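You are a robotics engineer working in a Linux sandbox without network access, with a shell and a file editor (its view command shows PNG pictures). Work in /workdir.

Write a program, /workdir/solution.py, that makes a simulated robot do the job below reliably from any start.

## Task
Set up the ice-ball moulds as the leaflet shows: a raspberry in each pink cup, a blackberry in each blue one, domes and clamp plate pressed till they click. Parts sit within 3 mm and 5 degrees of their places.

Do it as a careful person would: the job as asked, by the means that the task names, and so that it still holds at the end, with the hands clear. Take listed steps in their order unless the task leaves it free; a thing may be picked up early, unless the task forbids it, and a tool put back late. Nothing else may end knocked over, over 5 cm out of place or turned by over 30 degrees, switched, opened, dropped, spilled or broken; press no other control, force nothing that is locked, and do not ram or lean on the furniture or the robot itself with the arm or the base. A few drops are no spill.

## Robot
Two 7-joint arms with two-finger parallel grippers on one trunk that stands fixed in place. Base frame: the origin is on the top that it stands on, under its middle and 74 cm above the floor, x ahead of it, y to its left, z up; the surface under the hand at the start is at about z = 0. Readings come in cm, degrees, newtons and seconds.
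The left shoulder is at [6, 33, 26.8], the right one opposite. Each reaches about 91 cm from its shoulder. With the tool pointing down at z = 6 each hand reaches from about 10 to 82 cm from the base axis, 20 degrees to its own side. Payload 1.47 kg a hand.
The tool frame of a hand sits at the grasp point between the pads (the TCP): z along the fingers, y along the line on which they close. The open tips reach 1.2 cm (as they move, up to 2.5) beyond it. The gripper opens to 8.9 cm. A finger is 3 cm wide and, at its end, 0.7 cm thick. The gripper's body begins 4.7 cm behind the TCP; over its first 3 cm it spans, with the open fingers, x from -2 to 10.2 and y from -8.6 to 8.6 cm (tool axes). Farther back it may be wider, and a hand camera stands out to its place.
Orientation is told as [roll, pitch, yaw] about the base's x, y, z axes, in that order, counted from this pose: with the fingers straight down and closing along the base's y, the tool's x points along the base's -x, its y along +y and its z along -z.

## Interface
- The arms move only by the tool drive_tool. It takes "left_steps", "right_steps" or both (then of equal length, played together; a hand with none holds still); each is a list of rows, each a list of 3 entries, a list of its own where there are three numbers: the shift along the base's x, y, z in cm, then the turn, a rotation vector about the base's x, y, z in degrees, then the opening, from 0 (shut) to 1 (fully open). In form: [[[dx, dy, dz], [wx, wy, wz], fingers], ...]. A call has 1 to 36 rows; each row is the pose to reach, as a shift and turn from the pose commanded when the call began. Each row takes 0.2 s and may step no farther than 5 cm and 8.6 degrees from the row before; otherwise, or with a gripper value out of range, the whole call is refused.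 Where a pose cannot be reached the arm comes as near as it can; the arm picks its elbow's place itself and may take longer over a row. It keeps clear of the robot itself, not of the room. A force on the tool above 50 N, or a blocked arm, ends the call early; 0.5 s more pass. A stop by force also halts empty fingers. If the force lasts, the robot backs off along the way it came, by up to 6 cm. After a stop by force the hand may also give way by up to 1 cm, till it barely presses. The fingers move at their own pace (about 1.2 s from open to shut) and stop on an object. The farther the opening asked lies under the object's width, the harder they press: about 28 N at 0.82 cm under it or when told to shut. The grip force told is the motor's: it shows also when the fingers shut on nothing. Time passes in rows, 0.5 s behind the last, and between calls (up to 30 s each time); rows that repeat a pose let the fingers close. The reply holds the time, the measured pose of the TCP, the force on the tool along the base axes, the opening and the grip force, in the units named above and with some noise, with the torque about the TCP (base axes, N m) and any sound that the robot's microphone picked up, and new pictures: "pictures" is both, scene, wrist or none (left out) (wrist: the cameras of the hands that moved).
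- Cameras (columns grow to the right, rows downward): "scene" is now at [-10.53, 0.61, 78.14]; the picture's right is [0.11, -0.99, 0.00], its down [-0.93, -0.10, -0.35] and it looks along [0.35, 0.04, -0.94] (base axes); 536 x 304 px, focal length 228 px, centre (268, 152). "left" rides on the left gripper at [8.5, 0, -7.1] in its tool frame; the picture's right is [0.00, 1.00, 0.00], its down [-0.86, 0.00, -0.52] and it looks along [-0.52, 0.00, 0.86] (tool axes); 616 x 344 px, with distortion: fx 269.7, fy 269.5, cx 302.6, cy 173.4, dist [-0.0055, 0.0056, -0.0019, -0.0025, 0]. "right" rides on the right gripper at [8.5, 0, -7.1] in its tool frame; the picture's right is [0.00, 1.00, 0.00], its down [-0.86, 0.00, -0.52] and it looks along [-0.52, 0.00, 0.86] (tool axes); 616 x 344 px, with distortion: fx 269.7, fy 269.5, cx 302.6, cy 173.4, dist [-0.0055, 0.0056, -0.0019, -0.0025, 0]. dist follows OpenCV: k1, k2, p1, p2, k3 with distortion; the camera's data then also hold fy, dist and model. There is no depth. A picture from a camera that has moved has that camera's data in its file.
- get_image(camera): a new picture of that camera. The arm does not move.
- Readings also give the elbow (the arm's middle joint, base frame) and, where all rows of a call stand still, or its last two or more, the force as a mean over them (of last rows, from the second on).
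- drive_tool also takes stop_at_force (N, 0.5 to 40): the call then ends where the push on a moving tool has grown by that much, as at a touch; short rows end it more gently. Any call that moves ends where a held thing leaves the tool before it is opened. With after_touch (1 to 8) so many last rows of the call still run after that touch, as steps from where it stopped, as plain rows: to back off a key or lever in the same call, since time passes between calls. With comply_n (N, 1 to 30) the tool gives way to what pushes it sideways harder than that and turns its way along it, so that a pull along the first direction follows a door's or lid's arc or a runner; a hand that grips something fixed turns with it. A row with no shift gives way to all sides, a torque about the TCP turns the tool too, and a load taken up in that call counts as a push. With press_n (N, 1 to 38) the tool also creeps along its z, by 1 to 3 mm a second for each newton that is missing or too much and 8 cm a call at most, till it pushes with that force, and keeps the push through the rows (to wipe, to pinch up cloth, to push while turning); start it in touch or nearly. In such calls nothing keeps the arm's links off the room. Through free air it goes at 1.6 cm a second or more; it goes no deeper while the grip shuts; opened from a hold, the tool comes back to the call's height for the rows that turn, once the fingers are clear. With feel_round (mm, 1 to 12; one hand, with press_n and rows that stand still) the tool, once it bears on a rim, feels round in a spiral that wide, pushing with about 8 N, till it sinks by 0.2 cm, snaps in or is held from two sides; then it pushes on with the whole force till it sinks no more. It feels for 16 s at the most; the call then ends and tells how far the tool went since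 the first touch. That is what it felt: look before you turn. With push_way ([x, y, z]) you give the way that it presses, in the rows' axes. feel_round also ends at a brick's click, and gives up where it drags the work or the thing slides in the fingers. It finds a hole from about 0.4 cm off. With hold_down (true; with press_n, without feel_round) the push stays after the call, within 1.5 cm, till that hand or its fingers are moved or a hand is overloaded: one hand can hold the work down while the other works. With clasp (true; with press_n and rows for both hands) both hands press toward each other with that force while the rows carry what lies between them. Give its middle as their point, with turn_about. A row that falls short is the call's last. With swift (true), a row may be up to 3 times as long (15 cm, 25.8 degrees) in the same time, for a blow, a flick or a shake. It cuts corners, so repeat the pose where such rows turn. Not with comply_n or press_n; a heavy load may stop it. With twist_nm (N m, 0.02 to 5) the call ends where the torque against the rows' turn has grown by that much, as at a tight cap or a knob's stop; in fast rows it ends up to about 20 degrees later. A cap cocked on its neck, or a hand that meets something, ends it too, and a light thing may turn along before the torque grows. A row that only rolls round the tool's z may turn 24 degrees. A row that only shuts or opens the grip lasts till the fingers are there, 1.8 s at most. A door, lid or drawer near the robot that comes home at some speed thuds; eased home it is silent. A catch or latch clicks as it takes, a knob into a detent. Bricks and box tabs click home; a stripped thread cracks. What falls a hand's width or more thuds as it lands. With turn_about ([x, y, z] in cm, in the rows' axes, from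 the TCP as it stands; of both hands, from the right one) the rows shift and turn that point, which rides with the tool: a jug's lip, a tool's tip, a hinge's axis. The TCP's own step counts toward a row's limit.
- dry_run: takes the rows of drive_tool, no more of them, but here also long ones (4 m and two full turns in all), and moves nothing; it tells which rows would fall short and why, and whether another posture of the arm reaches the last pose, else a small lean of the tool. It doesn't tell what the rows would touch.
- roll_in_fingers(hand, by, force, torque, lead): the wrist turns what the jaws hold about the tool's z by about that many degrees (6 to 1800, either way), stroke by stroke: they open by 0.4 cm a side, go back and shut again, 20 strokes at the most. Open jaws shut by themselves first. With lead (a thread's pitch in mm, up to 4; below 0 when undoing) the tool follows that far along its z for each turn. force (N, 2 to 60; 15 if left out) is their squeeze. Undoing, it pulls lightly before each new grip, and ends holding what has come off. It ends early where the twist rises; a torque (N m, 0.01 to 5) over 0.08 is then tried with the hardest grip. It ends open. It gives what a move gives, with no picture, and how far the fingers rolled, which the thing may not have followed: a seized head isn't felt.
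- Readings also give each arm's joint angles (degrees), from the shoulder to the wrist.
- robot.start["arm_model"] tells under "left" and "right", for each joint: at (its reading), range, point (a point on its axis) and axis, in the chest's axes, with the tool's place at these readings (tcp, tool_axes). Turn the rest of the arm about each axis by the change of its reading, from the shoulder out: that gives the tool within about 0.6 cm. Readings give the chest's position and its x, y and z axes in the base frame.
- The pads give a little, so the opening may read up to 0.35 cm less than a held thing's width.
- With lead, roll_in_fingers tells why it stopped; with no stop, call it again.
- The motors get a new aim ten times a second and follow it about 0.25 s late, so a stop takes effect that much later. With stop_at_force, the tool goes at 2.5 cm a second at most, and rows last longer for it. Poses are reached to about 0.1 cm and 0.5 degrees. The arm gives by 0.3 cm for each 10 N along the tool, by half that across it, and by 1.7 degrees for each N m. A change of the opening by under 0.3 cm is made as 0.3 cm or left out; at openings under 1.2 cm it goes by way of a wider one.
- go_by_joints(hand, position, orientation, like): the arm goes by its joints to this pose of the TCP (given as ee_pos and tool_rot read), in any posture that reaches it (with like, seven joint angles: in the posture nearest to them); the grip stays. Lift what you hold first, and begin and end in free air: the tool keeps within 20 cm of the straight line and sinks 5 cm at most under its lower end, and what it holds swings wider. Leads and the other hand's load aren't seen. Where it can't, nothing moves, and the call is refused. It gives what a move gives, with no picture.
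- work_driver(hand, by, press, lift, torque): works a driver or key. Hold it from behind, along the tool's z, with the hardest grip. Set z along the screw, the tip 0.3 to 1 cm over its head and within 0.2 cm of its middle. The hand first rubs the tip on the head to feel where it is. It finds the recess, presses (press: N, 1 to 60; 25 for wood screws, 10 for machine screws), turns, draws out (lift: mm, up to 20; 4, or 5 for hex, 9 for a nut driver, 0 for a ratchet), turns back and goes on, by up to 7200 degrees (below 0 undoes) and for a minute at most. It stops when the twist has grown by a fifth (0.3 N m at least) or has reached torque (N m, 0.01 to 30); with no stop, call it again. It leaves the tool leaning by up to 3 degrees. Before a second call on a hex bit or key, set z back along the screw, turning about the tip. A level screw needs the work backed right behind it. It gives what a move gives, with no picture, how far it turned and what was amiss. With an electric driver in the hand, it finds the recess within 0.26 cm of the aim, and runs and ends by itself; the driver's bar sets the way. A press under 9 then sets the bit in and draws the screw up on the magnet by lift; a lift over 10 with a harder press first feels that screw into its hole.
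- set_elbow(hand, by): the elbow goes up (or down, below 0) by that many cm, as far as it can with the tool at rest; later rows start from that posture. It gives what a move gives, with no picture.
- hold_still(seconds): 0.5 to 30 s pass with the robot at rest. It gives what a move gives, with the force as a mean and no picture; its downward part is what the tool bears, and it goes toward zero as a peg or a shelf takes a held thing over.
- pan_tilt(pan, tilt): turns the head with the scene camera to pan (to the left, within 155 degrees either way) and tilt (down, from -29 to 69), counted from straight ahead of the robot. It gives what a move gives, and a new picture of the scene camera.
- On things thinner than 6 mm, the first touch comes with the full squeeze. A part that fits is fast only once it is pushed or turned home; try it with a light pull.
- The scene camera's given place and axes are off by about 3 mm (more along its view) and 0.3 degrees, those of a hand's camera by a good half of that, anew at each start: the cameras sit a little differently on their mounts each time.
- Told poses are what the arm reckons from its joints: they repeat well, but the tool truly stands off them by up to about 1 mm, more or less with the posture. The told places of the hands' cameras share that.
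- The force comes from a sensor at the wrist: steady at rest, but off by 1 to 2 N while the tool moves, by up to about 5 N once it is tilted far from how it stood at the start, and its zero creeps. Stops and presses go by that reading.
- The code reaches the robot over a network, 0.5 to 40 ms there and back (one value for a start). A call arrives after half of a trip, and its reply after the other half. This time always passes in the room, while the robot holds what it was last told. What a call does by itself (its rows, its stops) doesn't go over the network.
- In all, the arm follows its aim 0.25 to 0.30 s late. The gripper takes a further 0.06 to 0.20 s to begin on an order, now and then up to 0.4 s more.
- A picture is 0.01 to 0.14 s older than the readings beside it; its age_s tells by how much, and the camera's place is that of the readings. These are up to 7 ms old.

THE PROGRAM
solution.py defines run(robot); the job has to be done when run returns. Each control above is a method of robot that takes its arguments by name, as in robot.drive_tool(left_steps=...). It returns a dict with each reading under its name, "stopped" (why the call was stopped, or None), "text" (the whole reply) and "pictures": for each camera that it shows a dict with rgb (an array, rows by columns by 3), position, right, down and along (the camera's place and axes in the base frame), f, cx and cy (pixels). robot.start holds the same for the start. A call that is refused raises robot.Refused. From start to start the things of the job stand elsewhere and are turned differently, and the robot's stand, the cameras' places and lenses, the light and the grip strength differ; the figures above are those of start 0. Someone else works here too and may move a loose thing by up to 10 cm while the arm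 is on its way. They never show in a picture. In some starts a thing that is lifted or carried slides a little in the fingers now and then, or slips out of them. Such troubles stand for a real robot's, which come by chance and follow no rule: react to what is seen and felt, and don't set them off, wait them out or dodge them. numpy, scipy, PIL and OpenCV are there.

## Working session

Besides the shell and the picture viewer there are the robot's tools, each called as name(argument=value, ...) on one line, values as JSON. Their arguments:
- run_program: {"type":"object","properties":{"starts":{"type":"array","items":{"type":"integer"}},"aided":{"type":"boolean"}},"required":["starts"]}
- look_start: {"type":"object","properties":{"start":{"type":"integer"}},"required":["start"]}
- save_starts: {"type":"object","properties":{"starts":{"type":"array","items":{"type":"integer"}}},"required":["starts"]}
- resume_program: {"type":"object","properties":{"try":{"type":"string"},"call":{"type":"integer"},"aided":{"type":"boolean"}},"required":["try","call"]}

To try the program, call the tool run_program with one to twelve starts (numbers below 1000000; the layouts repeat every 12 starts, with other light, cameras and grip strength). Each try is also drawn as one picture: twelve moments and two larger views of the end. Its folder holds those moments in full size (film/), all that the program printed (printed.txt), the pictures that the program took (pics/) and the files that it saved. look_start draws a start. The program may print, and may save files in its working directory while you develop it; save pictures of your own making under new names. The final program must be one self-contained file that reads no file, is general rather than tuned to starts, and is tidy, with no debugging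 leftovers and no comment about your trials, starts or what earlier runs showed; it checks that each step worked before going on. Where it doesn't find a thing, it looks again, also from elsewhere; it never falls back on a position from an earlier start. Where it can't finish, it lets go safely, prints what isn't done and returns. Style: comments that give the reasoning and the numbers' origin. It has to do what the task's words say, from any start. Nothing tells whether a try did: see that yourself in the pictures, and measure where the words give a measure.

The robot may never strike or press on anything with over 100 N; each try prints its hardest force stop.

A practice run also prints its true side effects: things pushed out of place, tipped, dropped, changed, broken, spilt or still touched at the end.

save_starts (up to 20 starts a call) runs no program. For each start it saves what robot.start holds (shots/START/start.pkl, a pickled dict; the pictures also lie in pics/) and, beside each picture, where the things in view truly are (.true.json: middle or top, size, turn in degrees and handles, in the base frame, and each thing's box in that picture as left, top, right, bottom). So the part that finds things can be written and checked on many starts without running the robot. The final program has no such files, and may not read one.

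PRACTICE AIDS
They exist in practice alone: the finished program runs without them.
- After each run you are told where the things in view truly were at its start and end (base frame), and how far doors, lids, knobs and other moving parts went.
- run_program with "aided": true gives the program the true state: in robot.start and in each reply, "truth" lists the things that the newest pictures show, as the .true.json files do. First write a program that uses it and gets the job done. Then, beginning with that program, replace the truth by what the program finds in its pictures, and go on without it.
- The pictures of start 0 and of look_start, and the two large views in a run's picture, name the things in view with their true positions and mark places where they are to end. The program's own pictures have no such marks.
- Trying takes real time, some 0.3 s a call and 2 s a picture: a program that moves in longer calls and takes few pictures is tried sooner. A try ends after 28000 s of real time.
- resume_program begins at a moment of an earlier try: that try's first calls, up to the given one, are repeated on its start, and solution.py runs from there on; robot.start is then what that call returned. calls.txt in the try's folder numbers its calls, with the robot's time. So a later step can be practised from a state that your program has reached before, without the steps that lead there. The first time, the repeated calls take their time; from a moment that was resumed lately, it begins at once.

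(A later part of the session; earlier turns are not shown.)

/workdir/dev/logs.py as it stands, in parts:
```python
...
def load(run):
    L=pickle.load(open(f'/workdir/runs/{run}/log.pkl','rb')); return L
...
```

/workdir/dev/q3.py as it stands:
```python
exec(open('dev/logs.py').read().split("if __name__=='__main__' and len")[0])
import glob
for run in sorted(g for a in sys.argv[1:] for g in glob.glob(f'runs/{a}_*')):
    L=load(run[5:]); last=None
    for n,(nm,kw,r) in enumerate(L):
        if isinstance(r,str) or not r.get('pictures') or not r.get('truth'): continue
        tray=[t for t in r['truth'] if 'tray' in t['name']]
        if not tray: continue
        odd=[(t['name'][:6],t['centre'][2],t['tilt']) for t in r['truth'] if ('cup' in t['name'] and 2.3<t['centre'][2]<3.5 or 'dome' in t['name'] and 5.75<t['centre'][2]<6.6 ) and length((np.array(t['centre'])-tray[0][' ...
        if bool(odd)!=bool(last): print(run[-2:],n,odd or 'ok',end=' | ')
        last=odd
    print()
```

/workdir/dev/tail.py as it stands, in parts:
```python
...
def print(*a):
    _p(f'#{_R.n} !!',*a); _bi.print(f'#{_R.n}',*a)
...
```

run_program(starts=[36,37,38,39,40,41,42,43,44,45,46,47], aided=true)

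```text
start 36: the program ran to its end; ended at 649 s after 361 calls; force stops 0; side effects: none; picture: runs/035_start36/film.png
truly, at the start (base frame, cm): white mould tray middle [19.7, 9.5, 3.5], turned -84.0 degrees; pink mould cup middle [1.9, 20.1, 1.8], turned -62.0 degrees; large raspberry middle [22.3, 50.1, 1.6], turned -68.0 degrees; pink mould cup middle [20.9, 28.3, 1.8], turned 10.0 degrees; large raspberry middle [24.2, 45.3, 1.6], turned -18.0 degrees; blue mould cup middle [11.3, 45.0, 1.8], turned -153.0 degrees; large blackberry middle [29.0, 47.2, 1.6], turned 32.0 degrees; blue mould cup middle [36.2, 32.5, 1.8], turned -79.0 degrees; large blackberry middle [27.1, 52.0, 1.6], turned 82.0 degrees; frosted dome middle [15.3, -6.0, 2.3], turned -106.0 degrees; frosted dome middle [0.9, -9.8, 2.3], turned -123.0 degrees; frosted dome middle [27.1, -12.2, 2.3], turned 45.0 degrees; frosted dome middle [40.0, -11.6, 2.3], turned -178.0 degrees; teal clamp plate middle [32.7, -28.3, 1.7], turned -114.0 degrees; leaflet middle [54.6, 17.9, 13.3], turned -92.0 degrees; square berry dish middle [25.6, 48.7, 0.5], turned -68.0 degrees
truly, at the end (base frame, cm): white mould tray middle [19.7, 9.5, 3.5], turned -84.0 degrees; pink mould cup middle [14.9, 13.4, 2.2], turned -34.0 degrees; pink mould cup middle [24.4, 5.6, 2.2], turned -59.0 degrees; large raspberry middle [24.4, 5.7, 2.3], turned -153.0 degrees; blue mould cup middle [15.9, 4.7, 2.2], turned 137.0 degrees; blue mould cup middle [23.6, 14.2, 2.2], turned 167.0 degrees; large blackberry middle [15.9, 4.7, 2.3], turned 7.0 degrees; frosted dome middle [14.9, 13.4, 5.6], turned -129.0 degrees; frosted dome middle [15.9, 4.7, 5.6], turned -72.0 degrees; frosted dome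 middle [23.6, 14.2, 5.6], turned 81.0 degrees; frosted dome middle [24.4, 5.6, 5.6], turned 173.0 degrees; teal clamp plate middle [19.7, 9.5, 7.7], turned -175.0 degrees; walnut sleeve middle [23.1, -75.5, 2.1], turned -90.0 degrees; walnut sleeve middle [17.1, -75.5, 2.1], turned -90.0 degrees
#78 blue cup: the right hand does not get there
#86 blue cup: the right hand does not get there
#361 END t=650 cpu 34

start 37: the program ran to its end; ended at 669 s after 384 calls; force stops 0; side effects: none; picture: runs/035_start37/film.png
truly, at the start (base frame, cm): white mould tray middle [34.5, -10.1, 3.5], turned 141.0 degrees; pink mould cup middle [20.8, 6.4, 1.8], turned 28.0 degrees; large raspberry middle [5.4, 16.9, 1.6], turned -68.0 degrees; pink mould cup middle [15.1, -25.6, 1.8], turned 107.0 degrees; large raspberry middle [7.3, 12.0, 1.6], turned -18.0 degrees; blue mould cup middle [-3.4, -18.0, 1.8], turned -45.0 degrees; large blackberry middle [12.2, 14.0, 1.6], turned 32.0 degrees; blue mould cup middle [12.2, -4.8, 1.8], turned 19.0 degrees; large blackberry middle [10.3, 18.8, 1.6], turned 82.0 degrees; frosted dome middle [34.4, -33.3, 2.3], turned 81.0 degrees; frosted dome middle [44.6, -30.2, 2.3], turned -57.0 degrees; frosted dome middle [48.1, -18.4, 2.3], turned -84.0 degrees; frosted dome middle [40.4, -50.3, 2.3], turned -4.0 degrees; teal clamp plate middle [58.2, -43.8, 1.7], turned 14.0 degrees; leaflet middle [50.2, 6.0, 13.3], turned -48.0 degrees
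truly, at the end (base frame, cm): white mould tray middle [34.7, -9.9, 3.5], turned 137.0 degrees; pink mould cup middle [40.9, -9.8, 2.2], turned -45.0 degrees; large raspberry middle [28.7, -10.1, 2.3], turned 135.0 degrees; pink mould cup middle [28.7, -10.0, 2.2], turned -56.0 degrees; large raspberry middle [40.8, -9.8, 2.3], turned 110.0 degrees; blue mould cup middle [35.0, -15.9, 2.2], turned 47.0 degrees; large blackberry middle [34.5, -3.9, 2.3], turned -11.0 degrees; blue mould cup middle [34.6, -3.9, 2.2], turned 99.0 degrees; large blackberry middle [34.9, -15.9, 2.3], turned -169.0 degrees; frosted dome middle [35.0, -15.9, 5.6], turned 67.0 degrees; frosted dome middle [28.7, -10.0, 5.6], turned 50.0 degrees; frosted dome middle [40.9, -9.8, 5.6], turned -97.0 degrees; frosted dome middle [34.6, -3.9, 5.6], turned 73.0 degrees; teal clamp plate middle [34.7, -9.9, 7.7], turned 47.0 degrees
#62 pink cup: the pink cup is not between the fingers
#68 pink cup: the pink cup is not where it was seen
#384 END t=669 cpu 38

start 38: the program ran to its end; ended at 597 s after 351 calls; force stops 0; side effects: none; picture: runs/035_start38/film.png
truly, at the start (base frame, cm): white mould tray middle [23.9, 5.4, 3.5], turned -96.0 degrees; pink mould cup middle [17.5, 21.4, 1.8], turned 161.0 degrees; pink mould cup middle [36.4, 30.9, 1.8], turned -80.0 degrees; large blackberry middle [36.4, 42.5, 1.6], turned 32.0 degrees; blue mould cup middle [42.3, 17.8, 1.8], turned -123.0 degrees; large blackberry middle [34.5, 47.3, 1.6], turned 82.0 degrees; frosted dome middle [27.7, -8.9, 2.3], turned -86.0 degrees; frosted dome middle [29.6, -23.5, 2.3], turned 72.0 degrees; frosted dome middle [40.6, -20.1, 2.3], turned -94.0 degrees; frosted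 dome middle [38.9, -4.0, 2.3], turned -178.0 degrees; teal clamp plate middle [34.3, -39.7, 1.7], turned 116.0 degrees; leaflet middle [61.8, 14.8, 13.3], turned -102.0 degrees; square berry dish middle [33.0, 43.9, 0.5], turned -68.0 degrees
truly, at the end (base frame, cm): white mould tray middle [23.9, 5.4, 3.5], turned -96.0 degrees; pink mould cup middle [20.1, 10.0, 2.2], turned -40.0 degrees; pink mould cup middle [27.8, 0.7, 2.2], turned -130.0 degrees; large raspberry middle [27.8, 0.7, 2.3], turned -175.0 degrees; blue mould cup middle [19.2, 1.5, 2.2], turned 169.0 degrees; large blackberry middle [28.7, 9.2, 2.3], turned 2.0 degrees; blue mould cup middle [28.7, 9.2, 2.2], turned -26.0 degrees; frosted dome middle [20.1, 10.0, 5.6], turned -167.0 degrees; frosted dome middle [28.7, 9.2, 5.6], turned 112.0 degrees; frosted dome middle [27.8, 0.7, 5.6], turned -84.0 degrees; frosted dome middle [19.2, 1.5, 5.6], turned -81.0 degrees; teal clamp plate middle [23.9, 5.4, 7.7], turned 174.0 degrees
#235 dome: the dome is not between the fingers
#351 END t=597 cpu 36

start 39: the program ran to its end; ended at 628 s after 367 calls; force stops 0; side effects: none; picture: runs/035_start39/film.png
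truly, at the start (base frame, cm): white mould tray middle [35.2, -18.2, 3.5], turned -47.0 degrees; pink mould cup middle [18.0, -10.7, 1.8], turned 40.0 degrees; large raspberry middle [5.8, 13.6, 1.6], turned -12.0 degrees; pink mould cup middle [10.6, -5.1, 1.8], turned -141.0 degrees; large raspberry middle [10.8, 12.5, 1.6], turned 38.0 degrees; blue mould cup middle [15.9, -26.4, 1.8], turned 48.0 degrees; large blackberry middle [11.9, 17.6, 1.6], turned 88.0 degrees; blue mould cup middle [23.3, 3.1, 1.8], turned -129.0 degrees; large blackberry middle [6.9, 18.7, 1.6], turned 138.0 degrees; frosted dome middle [64.4, -30.9, 2.3], turned 125.0 degrees; frosted dome middle [28.4, -32.3, 2.3], turned -53.0 degrees; frosted dome middle [48.0, -31.6, 2.3], turned 158.0 degrees; frosted dome middle [60.8, -49.3, 2.3], turned -49.0 degrees; teal clamp plate middle [45.5, -62.9, 1.7], turned -90.0 degrees; leaflet middle [60.9, -1.7, 13.3], turned -52.0 degrees
truly, at the end (base frame, cm): white mould tray middle [35.3, -18.1, 3.5], turned -48.0 degrees; pink mould cup middle [41.4, -18.4, 2.2], turned 98.0 degrees; large raspberry middle [29.3, -17.6, 2.2], turned -29.0 degrees; pink mould cup middle [29.3, -17.8, 2.2], turned 99.0 degrees; large raspberry middle [41.4, -18.4, 2.3], turned -63.0 degrees; blue mould cup middle [35.0, -24.3, 2.2], turned -59.0 degrees; large blackberry middle [35.6, -12.0, 2.3], turned -6.0 degrees; blue mould cup middle [35.6, -12.0, 2.2], turned -42.0 degrees; large blackberry middle [35.1, -24.4, 2.3], turned -107.0 degrees; frosted dome middle [29.3, -17.8, 5.6], turned -132.0 degrees; frosted dome middle [35.0, -24.3, 5.6], turned -41.0 degrees; frosted dome middle [41.4, -18.4, 5.6], turned -174.0 degrees; frosted dome middle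 [35.6, -12.0, 5.6], turned 8.0 degrees; teal clamp plate middle [35.3, -18.1, 7.7], turned -48.0 degrees
#367 END t=628 cpu 33

start 40: the program ran to its end; ended at 589 s after 352 calls; force stops 0; side effects: none; picture: runs/035_start40/film.png
truly, at the start (base frame, cm): white mould tray middle [29.0, 16.1, 3.5], turned 91.0 degrees; pink mould cup middle [39.6, 47.8, 1.8], turned -86.0 degrees; large raspberry middle [23.5, 53.8, 1.6], turned -86.0 degrees; pink mould cup middle [28.2, 66.0, 1.8], turned -92.0 degrees; large raspberry middle [23.9, 48.6, 1.6], turned -36.0 degrees; blue mould cup middle [11.7, 46.5, 1.8], turned 89.0 degrees; large blackberry middle [29.1, 49.0, 1.6], turned 14.0 degrees; blue mould cup middle [34.4, 31.1, 1.8], turned -92.0 degrees; large blackberry middle [28.7, 54.2, 1.6], turned 64.0 degrees; frosted dome middle [12.6, -20.8, 2.3], turned 73.0 degrees; frosted dome middle [23.8, -2.2, 2.3], turned -101.0 degrees; frosted dome middle [21.8, -17.8, 2.3], turned 46.0 degrees; frosted dome middle [41.8, -1.8, 2.3], turned 3.0 degrees; teal clamp plate middle [36.4, -24.1, 1.7], turned -114.0 degrees; leaflet middle [58.4, 27.7, 13.3], turned -98.0 degrees; square berry dish middle [26.3, 51.4, 0.5], turned -86.0 degrees
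truly, at the end (base frame, cm): white mould tray middle [28.2, 16.5, 3.5], turned 90.0 degrees; pink mould cup middle [23.9, 20.7, 2.2], turned -160.0 degrees; pink mould cup middle [32.6, 12.2, 2.2], turned 163.0 degrees; large raspberry middle [32.5, 12.2, 2.3], turned -75.0 degrees; blue mould cup middle [24.0, 12.2, 2.2], turned 135.0 degrees; large blackberry middle [32.5, 20.9, 2.3], turned 128.0 degrees; blue mould cup middle [32.6, 20.8, 2.2], turned 28.0 degrees; frosted dome middle [24.0, 12.2, 5.6], turned -31.0 degrees; frosted dome middle [32.6, 12.2, 5.6], turned -70.0 degrees; frosted dome middle [23.9, 20.7, 5.6], turned -43.0 degrees; frosted dome middle [32.6, 20.8, 5.6], turned 33.0 degrees; teal clamp plate middle [28.2, 16.5, 7.7], turned -90.0 degrees; walnut sleeve middle [22.1, -70.5, 2.1], turned -90.0 degrees; walnut sleeve middle [28.1, -70.5, 2.1], turned -90.0 degrees
#104 raspberry: the right hand does not get there
#352 END t=589 cpu 30

start 41: the program ran to its end; ended at 642 s after 386 calls; force stops 0; side effects: none; picture: runs/035_start41/film.png
truly, at the start (base frame, cm): white mould tray middle [29.7, -16.6, 3.5], turned -45.0 degrees; pink mould cup middle [14.8, -25.2, 1.8], turned 5.0 degrees; large raspberry middle [7.1, 14.1, 1.6], turned -44.0 degrees; pink mould cup middle [2.6, -12.0, 1.8], turned -49.0 degrees; blue mould cup middle [12.0, -6.5, 1.8], turned 52.0 degrees; blue mould cup middle [23.8, -2.9, 1.8], turned -52.0 degrees; large blackberry middle [10.8, 17.8, 1.6], turned 106.0 degrees; frosted dome middle [35.7, -31.9, 2.3], turned -115.0 degrees; frosted dome middle [48.1, -32.3, 2.3], turned 147.0 degrees; frosted dome middle [53.5, -25.4, 2.3], turned 34.0 degrees; teal clamp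 plate middle [52.7, -54.7, 1.7], turned -80.0 degrees; leaflet middle [52.5, 5.0, 13.3], turned -36.0 degrees
truly, at the end (base frame, cm): white mould tray middle [29.7, -16.6, 3.5], turned -45.0 degrees; pink mould cup middle [23.7, -16.5, 2.2], turned 94.0 degrees; large raspberry middle [35.9, -16.5, 2.3], turned 118.0 degrees; pink mould cup middle [35.9, -16.6, 2.2], turned 56.0 degrees; large raspberry middle [23.7, -16.5, 2.3], turned -55.0 degrees; blue mould cup middle [29.8, -22.6, 2.2], turned -39.0 degrees; blue mould cup middle [29.7, -10.4, 2.2], turned 37.0 degrees; frosted dome middle [23.7, -16.5, 5.6], turned -9.0 degrees; frosted dome middle [29.8, -22.6, 5.6], turned 165.0 degrees; frosted dome middle [35.9, -16.6, 5.6], turned -168.0 degrees; frosted dome middle [29.7, -10.4, 5.6], turned 124.0 degrees; teal clamp plate middle [29.7, -16.6, 7.7], turned -44.0 degrees
#107 blue cup: the blue cup is not between the fingers
#112 blue cup: the blue cup is not where it was seen
#238 blackberry: there is no room for the hand at the blackberry
#386 END t=642 cpu 42

start 42: the program ran to its end; ended at 637 s after 375 calls; force stops 0; side effects: none; picture: runs/035_start42/film.png
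truly, at the start (base frame, cm): white mould tray middle [35.3, 14.4, 3.5], turned -39.0 degrees; pink mould cup middle [24.0, 31.7, 1.8], turned 105.0 degrees; large raspberry middle [53.6, 55.0, 1.6], turned -155.0 degrees; pink mould cup middle [54.3, 32.0, 1.8], turned -63.0 degrees; large raspberry middle [48.9, 52.7, 1.6], turned -105.0 degrees; blue mould cup middle [47.4, 25.3, 1.8], turned 67.0 degrees; large blackberry middle [51.1, 48.0, 1.6], turned -55.0 degrees; blue mould cup middle [31.7, 38.6, 1.8], turned -74.0 degrees; large blackberry middle [55.8, 50.3, 1.6], turned -5.0 degrees; frosted dome middle [14.5, -4.8, 2.3], turned 53.0 degrees; frosted dome middle [12.6, 22.4, 2.3], turned 156.0 degrees; frosted dome middle [1.5, 13.8, 2.3], turned -21.0 degrees; frosted dome middle [21.6, 2.4, 2.3], turned 110.0 degrees; teal clamp plate middle [5.4, -13.7, 1.7], turned -54.0 degrees; leaflet middle [60.9, 4.8, 13.3], turned -124.0 degrees; square berry dish middle [52.4, 51.5, 0.5], turned -155.0 degrees
truly, at the end (base frame, cm): white mould tray middle [35.3, 14.4, 3.5], turned -39.0 degrees; pink mould cup middle [34.7, 20.5, 2.2], turned -159.0 degrees; large raspberry middle [36.0, 8.3, 2.3], turned -168.0 degrees; pink mould cup middle [36.0, 8.3, 2.2], turned -41.0 degrees; blue mould cup middle [41.4, 15.0, 2.2], turned 119.0 degrees; blue mould cup middle [29.4, 13.8, 2.2], turned 38.0 degrees; large blackberry middle [41.4, 15.0, 2.3], turned -24.0 degrees; frosted dome middle [41.4, 15.0, 5.6], turned 104.0 degrees; frosted dome middle [29.4, 13.8, 5.6], turned 134.0 degrees; frosted dome middle [34.7, 20.5, 5.6], turned -60.0 degrees; frosted dome middle [36.0, 8.3, 5.6], turned 146.0 degrees; teal clamp plate middle [35.3, 14.4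, 7.7], turned -38.0 degrees
#26 pink cup: the pink cup is not between the fingers
#221 blackberry: there is no room for the hand at the blackberry
#375 END t=637 cpu 36

start 43: the program ran to its end; ended at 650 s after 369 calls; force stops 0; side effects: none; picture: runs/035_start43/film.png
truly, at the start (base frame, cm): white mould tray middle [29.0, -7.6, 3.5], turned 79.0 degrees; pink mould cup middle [18.8, 36.1, 1.8], turned -120.0 degrees; large raspberry middle [24.0, 24.1, 1.6], turned -90.0 degrees; pink mould cup middle [11.2, -11.0, 1.8], turned -77.0 degrees; large raspberry middle [24.0, 18.9, 1.6], turned -40.0 degrees; blue mould cup middle [49.3, 8.8, 1.8], turned -68.0 degrees; large blackberry middle [29.2, 18.9, 1.6], turned 10.0 degrees; blue mould cup middle [3.4, 20.4, 1.8], turned -121.0 degrees; large blackberry middle [29.2, 24.1, 1.6], turned 60.0 degrees; frosted dome middle [25.7, -24.6, 2.3], turned 120.0 degrees; frosted dome middle [35.6, -23.8, 2.3], turned 171.0 degrees; frosted dome middle [36.2, -51.8, 2.3], turned -36.0 degrees; leaflet middle [59.1, -24.1, 13.3], turned -69.0 degrees; square berry dish middle [26.6, 21.5, 0.5], turned -90.0 degrees
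truly, at the end (base frame, cm): white mould tray middle [28.0, -7.8, 3.5], turned 76.0 degrees; pink mould cup middle [24.9, -2.5, 2.2], turned 24.0 degrees; large raspberry middle [31.1, -12.9, 2.3], turned 130.0 degrees; pink mould cup middle [31.1, -12.9, 2.2], turned -107.0 degrees; large raspberry middle [25.0, -2.6, 2.2], turned -61.0 degrees; blue mould cup middle [33.2, -4.6, 2.2], turned -63.0 degrees; large blackberry middle [22.7, -10.8, 2.3], turned 131.0 degrees; blue mould cup middle [22.8, -10.9, 2.2], turned 129.0 degrees; large blackberry middle [33.2, -4.6, 2.3], turned 51.0 degrees; frosted dome middle [24.9, -2.5, 5.6], turned 150.0 degrees; frosted dome middle [22.8, -10.9, 5.6], turned 104.0 degrees; frosted dome middle [33.2, -4.6, 5.6], turned -158.0 degrees; frosted dome middle [31.1, -12.9, 5.6], turned -6.0 degrees; teal clamp plate middle [28.0, -7.8, 7.7], turned -104.0 degrees
#91 blue cup: the blue cup is not in the fingers
#369 END t=650 cpu 35

start 44: the program ran to its end; ended at 590 s after 354 calls; force stops 0; side effects: none; picture: runs/035_start44/film.png
truly, at the start (base frame, cm): white mould tray middle [37.2, 15.3, 3.5], turned -49.0 degrees; pink mould cup middle [31.1, 54.4, 1.8], turned 160.0 degrees; large raspberry middle [55.2, 49.6, 1.6], turned -135.0 degrees; pink mould cup middle [28.9, 33.7, 1.8], turned 108.0 degrees; large raspberry middle [51.5, 45.9, 1.6], turned -85.0 degrees; blue mould cup middle [62.0, 36.4, 1.8], turned -100.0 degrees; large blackberry middle [55.2, 42.2, 1.6], turned -35.0 degrees; blue mould cup middle [43.7, 34.7, 1.8], turned 10.0 degrees; large blackberry middle [58.9, 45.9, 1.6], turned 15.0 degrees; frosted dome middle [17.5, 5.8, 2.3], turned -114.0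 degrees; frosted dome middle [11.2, 15.4, 2.3], turned 59.0 degrees; frosted dome middle [25.5, -3.6, 2.3], turned -30.0 degrees; frosted dome middle [23.3, 26.2, 2.3], turned 146.0 degrees; teal clamp plate middle [10.3, -15.0, 1.7], turned -79.0 degrees; leaflet middle [54.5, 0.4, 13.3], turned -132.0 degrees; square berry dish middle [55.2, 45.9, 0.5], turned -135.0 degrees
truly, at the end (base frame, cm): white mould tray middle [37.2, 15.3, 3.5], turned -49.0 degrees; pink mould cup middle [36.8, 9.3, 2.2], turned 19.0 degrees; large raspberry middle [36.8, 9.3, 2.3], turned 70.0 degrees; pink mould cup middle [37.7, 21.5, 2.2], turned -166.0 degrees; blue mould cup middle [31.1, 15.9, 2.2], turned 120.0 degrees; blue mould cup middle [43.3, 14.8, 2.2], turned 51.0 degrees; large blackberry middle [43.3, 14.7, 2.3], turned 2.0 degrees; frosted dome middle [43.3, 14.8, 5.6], turned -74.0 degrees; frosted dome middle [37.7, 21.5, 5.6], turned 25.0 degrees; frosted dome middle [36.8, 9.3, 5.6], turned 11.0 degrees; frosted dome middle [31.1, 15.9, 5.6], turned -158.0 degrees; teal clamp plate middle [37.2, 15.3, 7.7], turned -50.0 degrees
#17 pink cup: the hand was stopped on its way down to the pink cup
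#22 pink cup: the pink cup is not where it was seen
#102 raspberry: there is no room for the hand at the raspberry
#354 END t=590 cpu 37

start 45: the program ran to its end; ended at 733 s after 431 calls; force stops 0; side effects: none; picture: runs/035_start45/film.png
truly, at the start (base frame, cm): white mould tray middle [24.6, -9.6, 3.5], turned -52.0 degrees; pink mould cup middle [9.4, 15.5, 1.8], turned -77.0 degrees; large raspberry middle [-7.1, 12.8, 1.6], turned -45.0 degrees; pink mould cup middle [11.9, 3.0, 1.8], turned 21.0 degrees; large raspberry middle [-3.5, 9.1, 1.6], turned 5.0 degrees; large blackberry middle [0.2, 12.8, 1.6], turned 55.0 degrees; blue mould cup middle [-9.5, 26.5, 1.8], turned 36.0 degrees; large blackberry middle [-3.5, 16.5, 1.6], turned 105.0 degrees; frosted dome middle [13.8, -23.1, 2.3], turned 134.0 degrees; frosted dome middle [39.5, -32.2, 2.3], turned 122.0 degrees; frosted dome middle [41.2, -48.3, 2.3], turned 105.0 degrees; frosted dome middle [33.6, -23.0, 2.3], turned -73.0 degrees; teal clamp plate middle [64.6, -35.2, 1.7], turned 11.0 degrees; leaflet middle [52.3, 2.4, 13.3], turned -36.0 degrees
truly, at the end (base frame, cm): white mould tray middle [24.6, -9.7, 3.5], turned -53.0 degrees; pink mould cup middle [30.6, -10.6, 2.2], turned 126.0 degrees; large raspberry middle [30.6, -10.7, 2.3], turned 126.0 degrees; pink mould cup middle [18.6, -8.7, 2.2], turned 75.0 degrees; large raspberry middle [18.7, -8.8, 2.3], turned -127.0 degrees; blue mould cup middle [23.7, -15.7, 2.2], turned -118.0 degrees; large blackberry middle [23.8, -15.5, 2.4], turned 22.0 degrees; blue mould cup middle [25.5, -3.6, 2.2], turned -47.0 degrees; frosted dome middle [23.7, -15.7, 5.6], turned 156.0 degrees; frosted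 dome middle [25.5, -3.6, 5.6], turned 173.0 degrees; frosted dome middle [18.6, -8.7, 5.6], turned -129.0 degrees; frosted dome middle [30.6, -10.6, 5.6], turned -66.0 degrees; teal clamp plate middle [24.6, -9.7, 7.7], turned 37.0 degrees
#27 pink cup: the pink cup is not between the fingers
#33 pink cup: the pink cup is not where it was seen
#431 END t=733 cpu 48

start 46: the program ran to its end; ended at 601 s after 359 calls; force stops 0; side effects: none; picture: runs/035_start46/film.png
truly, at the start (base frame, cm): white mould tray middle [32.2, -14.8, 3.5], turned 88.0 degrees; pink mould cup middle [29.0, 1.0, 1.8], turned 139.0 degrees; large raspberry middle [23.5, 27.3, 1.6], turned -89.0 degrees; pink mould cup middle [17.6, 4.9, 1.8], turned -122.0 degrees; large raspberry middle [23.6, 22.1, 1.6], turned -39.0 degrees; blue mould cup middle [43.1, 17.0, 1.8], turned -92.0 degrees; large blackberry middle [28.8, 22.3, 1.6], turned 11.0 degrees; blue mould cup middle [13.0, 16.0, 1.8], turned -164.0 degrees; large blackberry middle [28.7, 27.5, 1.6], turned 61.0 degrees; frosted dome middle [15.7, -21.4, 2.3], turned 19.0 degrees; frosted dome middle [44.4, -31.6, 2.3], turned 3.0 degrees; frosted dome middle [30.0, -41.5, 2.3], turned -103.0 degrees; frosted dome middle [26.2, -29.7, 2.3], turned -59.0 degrees; teal clamp plate middle [25.9, -56.5, 1.7], turned 74.0 degrees; leaflet middle [62.6, -18.8, 13.3], turned -101.0 degrees
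truly, at the end (base frame, cm): white mould tray middle [32.2, -14.8, 3.5], turned 88.0 degrees; pink mould cup middle [36.4, -19.2, 2.2], turned 153.0 degrees; large raspberry middle [36.4, -19.3, 2.3], turned 128.0 degrees; pink mould cup middle [28.1, -10.3, 2.2], turned 72.0 degrees; large raspberry middle [28.4, -10.2, 2.2], turned -83.0 degrees; blue mould cup middle [36.8, -10.6, 2.2], turned -94.0 degrees; large blackberry middle [27.9, -19.1, 2.3], turned 174.0 degrees; blue mould cup middle [27.9, -19.0, 2.2], turned 148.0 degrees; large blackberry middle [36.8, -10.6, 2.3], turned 32.0 degrees; frosted dome middle [27.9, -19.0, 5.6], turned -72.0 degrees; frosted dome middle [36.4, -19.2, 5.6], turned -13.0 degrees; frosted dome middle [36.8, -10.6, 5.6], turned -60.0 degrees; frosted dome middle [28.1, -10.3, 5.6], turned -1.0 degrees; teal clamp plate middle [32.2, -14.8, 7.7], turned 89.0 degrees
#359 END t=600 cpu 35

start 47: the program ran to its end; ended at 587 s after 352 calls; force stops 0; side effects: none; picture: runs/035_start47/film.png
truly, at the start (base frame, cm): white mould tray middle [42.5, 17.9, 3.5], turned 131.0 degrees; pink mould cup middle [36.4, 38.7, 1.8], turned -127.0 degrees; large raspberry middle [59.9, 48.6, 1.6], turned -158.0 degrees; pink mould cup middle [39.5, 62.0, 1.8], turned 30.0 degrees; large raspberry middle [55.1, 46.7, 1.6], turned -108.0 degrees; blue mould cup middle [57.5, 25.8, 1.8], turned 31.0 degrees; large blackberry middle [57.1, 41.9, 1.6], turned -58.0 degrees; blue mould cup middle [41.5, 51.1, 1.8], turned -151.0 degrees; large blackberry middle [61.9, 43.8, 1.6], turned -8.0 degrees; frosted dome middle [26.7, 23.5, 2.3], turned 54.0 degrees; frosted dome middle [15.7, 18.1, 2.3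], turned -139.0 degrees; frosted dome middle [27.6, 6.5, 2.3], turned -105.0 degrees; frosted dome middle [20.8, -8.8, 2.3], turned -97.0 degrees; teal clamp plate middle [1.0, -16.5, 1.7], turned -52.0 degrees; leaflet middle [57.3, -2.4, 13.3], turned -143.0 degrees; square berry dish middle [58.5, 45.3, 0.5], turned -158.0 degrees
truly, at the end (base frame, cm): white mould tray middle [42.5, 17.9, 3.5], turned 131.0 degrees; pink mould cup middle [42.1, 11.9, 2.2], turned 124.0 degrees; pink mould cup middle [43.1, 24.0, 2.2], turned 11.0 degrees; large raspberry middle [42.1, 11.9, 2.3], turned 109.0 degrees; blue mould cup middle [36.6, 18.4, 2.2], turned -94.0 degrees; large blackberry middle [48.6, 17.5, 2.3], turned -101.0 degrees; blue mould cup middle [48.7, 17.5, 2.2], turned 175.0 degrees; frosted dome middle [43.1, 24.0, 5.6], turned 35.0 degrees; frosted dome middle [36.6, 18.4, 5.6], turned -53.0 degrees; frosted dome middle [42.1, 11.9, 5.6], turned -79.0 degrees; frosted dome middle [48.7, 17.5, 5.6], turned -41.0 degrees; teal clamp plate middle [42.5, 17.9, 7.7], turned 41.0 degrees
#352 END t=587 cpu 31
```

```bash
cd /workdir
ls runs | tail -3; python3 dev/q2.py 035; python3 dev/q3.py 035; cat dev/ends.py | head -30
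```

```text
035_start45
035_start46
035_start47
tilt 30 n 45 toppled 9 off 7 touch [] mincol 0.35
    37 231 rasp [ 0.2 -0. ] 6.5 5 -> [0. 0.] 2.3 0 col 1.00 F -0.05
    38 191 rasp [ 0.1 -0.2] 5.1 0 -> [ 0.3 -0.2] 2.2 81 col 1.00 F 0.02
    39 203 rasp [0. 0.] 5.2 0 -> [-0.   0.2] 2.2 86 col 1.00 F 0.03
    40 244 blac [0. 0.] 5.2 0 -> [0.5 0.1] 2.4 44 col 0.43 F 0.03
    41 204 blac [-0.1  0. ] 5.2 0 -> [-0.4 -0.2] 2.2 64 col 0.55 F -0.01
    43 218 rasp [0. 0.] 5.2 0 -> [ 0.3 -0.1] 2.2 64 col 1.00 F -0.03
    44 207 rasp [0.1 0. ] 5.2 0 -> [0.3 0.1] 2.2 64 col 1.00 F -0.01
    45 306 blac [-0.  -0.1] 5.1 0 -> [-0.6  0.2] 2.4 50 col 0.62 F -0.04
    46 203 rasp [-0.  -0.1] 5.2 0 -> [0.2 0.2] 2.2 81 col 1.00 F -0.05
    47 230 blac [-0.2  0. ] 5.1 0 -> [ 0.5 -0.1] 2.4 39 col 0.61 F -0.1
tilt 45 n 3 toppled 0 off 0 touch [] mincol 0.73
36 301 [('froste', 6.5, 1)] | 36 308 ok | 











import sys,pickle,glob,numpy as np
for run in sorted(glob.glob(f'/workdir/runs/{sys.argv[1]}_*')):
    L=pickle.load(open(run+'/log.pkl','rb')); out={}
    for n,(nm,kw,r) in enumerate(L):
        if isinstance(r,str) or not r.get('pictures') or not r.get('truth'): continue
        T=r['truth']; tray=[t for t in T if 'tray' in t['name']]
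        if not tray: continue
        tr=tray[0]; a=np.radians(tr['yaw']); R=np.array([[np.cos(a),-np.sin(a)],[np.sin(a),np.cos(a)]])
        for t in T:
            if 'berry' in t['name'] and 'dish' not in t['name'] and 1.9<t['centre'][2]<2.6:
                cups=[c for c in T if 'cup' in c['name'] and np.hypot(*(np.array(c['centre'])-t['centre'])[:2])<2]
                if cups:
                    w=tuple(np.sign(R.T@(np.array(t['centre'])-tr['centre'])[:2]))
                    out[w]=(t['name'][6],round(float(np.hypot(*(np.array(cups[0]['centre'])-t['centre'])[:2])),2),t['centre'][2])
    print(run[-7:],*out.values())
```

```bash
cd /workdir; f(){ grep -n -B$3 -A$4 -m1 -- "#$2 !!" runs/035_start$1/detail.txt | cut -c1-210; echo; }; f 36 78 6 16; f 40 104 5 4
```

```text
52-#71 t=133 === blue cup [ 4.3 -4.3  0.4]
53-  #71 choose right [11.4 44.7  0. ] score 0.86 cost 4.3 tilt 55 [ 39.  71.  51.  55.   9.  64. -94.] err [ 0.11 -0.31  0.  ]
54-  #72 route 3
55-     #76 fit tray 0.52 s7 d[-0.13  0.03  0.  ] dyaw 1.2 err [-0.12  0.02  0.05] yaw 1.1
56-     #76 fit blue cup 0.78 s9 d[ 0.27 -0.17  0.  ] err [0.09 0.01 0.  ]
57-   #78 drive  [14.84, 43.05, 5.57] F [-0.5, 0.1, 0.4] w 7.48 right hand out of reach, approached as far as the arm can=row 24 (row 24: the arm would meet the robot's body; short by 0.4 cm and 0.0 degrees)
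58:#78 !! blue cup: the right hand does not get there
59-  #80 choose right [11.4 45.   0. ] score 0.88 cost 4.4 tilt 55 [  66.   64.  -13.   49.   69.   81. -111.] err [0.09 0.01 0.  ]
60-     #84 fit tray 0.56 s7 d[-0.14  0.01  0.  ] dyaw 0.2 err [-0.13 -0.    0.05] yaw 0.1
61-     #84 fit blue cup 0.77 s9 d[-0.01  0.04  0.  ] err [0.08 0.05 0.  ]
62-   #86 drive  [14.87, 43.09, 5.62] F [-0.1, 0.4, -0.3] w 7.48 right hand out of reach, approached as far as the arm can=row 24 (row 24: the arm would meet the robot's body; short by 0.5 cm and 0.0 degrees)
63-#86 !! blue cup: the right hand does not get there
64-  #88 choose left [11.4 45.   0. ] score 0.88 cost 6.3 tilt 30 [ -91.    8.   -8.  139. -167.  -63.   12.] err [0.08 0.05 0.  ]
65-     #97 fit blue cup 0.96 s11 d[ 0.01 -0.02  0.  ] err [-0.02  0.08  0.  ]
66-     #100 fit blue cup 0.61 s18 d[ 0.04 -0.03  0.  ] err [0.02 0.05 0.  ]
67-     #101 closed ask 4.86 5.8 23.3 True
68-   #105 go_by  [16.06, 5.07, 13.27] F [0.1, 0.0, -1.0] w 5.8 POSTURE off 4cm like [  41.    0.   -4.  145. -135.  -45.   53.] by [-32.   0.  33.  -0.  -0.   0.   1.]
69-     #106 fit tray 0.71 s10 d[0.05 0.04 0.  ] dyaw 0.2 err [0.06 0.03 0.05] yaw 0.1
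70-     #106 inhand true-believed (tool) [0.07 0.05 0.06] tilt 0
71-     #109 fit tray 0.80 s14 d[-0.03 -0.    0.  ] dyaw -0.2 err [0.02 0.03 0.05] yaw -0.1
72-     #109 inhand true-believed (tool) [0.03 0.06 0.03] tilt 0
73-   #111 drive  [16.15, 5.18, 4.37] F [0.2, -0.1, -0.1] w 5.8 stopped=stopped in row 16 (left hand): touch; the 
74-     #111 gentle blue cup True over -0.01

68-     #95 fit tray 0.64 s10 d[-0.01 -0.04  0.  ] dyaw 0.3 err [-0.02 -0.01  0.05] yaw 0.7
69-#95 t=175 === raspberry [4.3 4.3 1.1]
70-  #95 choose right [23.8 48.6  0.4] score 0.87 cost 2.7 tilt 45 [ 48.  45.  29.  97. -28.   1.  -0.] 
71-     #102 fit raspberry 0.58 s11 d[-0.03 -0.07  0.  ] err [-0.05 -0.05 -0.05]
72-   #104 drive  [23.8, 38.72, 12.96] F [0.8, -0.4, -0.5] w 3.68 right hand out of reach, approached as far as the arm can=row 1 (row 1: the arm would meet the other arm; short by 0.3 cm and 0.0 degrees)
73:#104 !! raspberry: the right hand does not get there
74-  #106 choose right [23.8 48.6  0.4] score 0.91 cost 4.2 tilt 45 [ 53.  45.  25.  88.  36.  17. -72.] err [-0.05 -0.05 -0.05]
75-     #109 fit raspberry 0.58 s11 d[ 0.02 -0.09  0.  ] err [ 0.01 -0.06 -0.05]
76-     #112 fit raspberry 0.58 s19 d[0.06 0.01 0.  ] err [ 0.07 -0.05 -0.05]
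77-     #117 closed ask 2.21 2.21 1.3 True
```

```bash
cd /workdir; python3 - <<'EOF'
import json
j=json.load(open('shots/0/pics/000_scene.true.json')); print(j.keys())
for t in j['things'][:5]: print(t)
for k in j:
    if k!='things': print(k,str(j[k])[:600])
EOF
ls runs/035_start45 runs/035_start45/film; python3 -c "
from PIL import Image; im=Image.open('/workdir/runs/035_start45/film.png'); print(im.size)"
```

```text
dict_keys(['time_s', 'things'])
{'name': 'white mould tray', 'centre': [19.7, 9.5, 3.5], 'size': [17.6, 17.6, 7.1], 'yaw': -84.0, 'tilt': 0, 'foot_top_z': [0.0, 7.1], 'box': [229, 123, 279, 170]}
{'name': 'pink mould cup', 'centre': [1.9, 20.1, 1.8], 'size': [5.8, 5.8, 3.6], 'yaw': -62.0, 'tilt': 0, 'foot_top_z': [0.0, 3.6], 'box': [205, 181, 225, 200]}
{'name': 'pink mould cup', 'centre': [20.9, 28.3, 1.8], 'size': [5.8, 5.8, 3.6], 'yaw': 10.0, 'tilt': 0, 'foot_top_z': [0.0, 3.6], 'box': [194, 127, 212, 145]}
{'name': 'large raspberry', 'centre': [24.2, 45.3, 1.6], 'size': [2.2, 2.2, 2.3], 'yaw': -18.0, 'tilt': 0, 'foot_top_z': [0.4, 2.7]}
{'name': 'large blackberry', 'centre': [29.0, 47.2, 1.6], 'size': [2.2, 2.2, 2.3], 'yaw': 32.0, 'tilt': 0, 'foot_top_z': [0.4, 2.7], 'box': [156, 109, 163, 115]}
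time_s 0.0
runs/035_start45:
calls.txt
detail.txt
film
film.png
log.pkl
pics
printed.txt
solution.py

runs/035_start45/film:
00_0s.png
01_22s.png
02_44s.png
03_85s.png
04_123s.png
05_156s.png
06_239s.png
07_294s.png
08_409s.png
09_567s.png
10_630s.png
11_733s.png
(1280, 1000)
```

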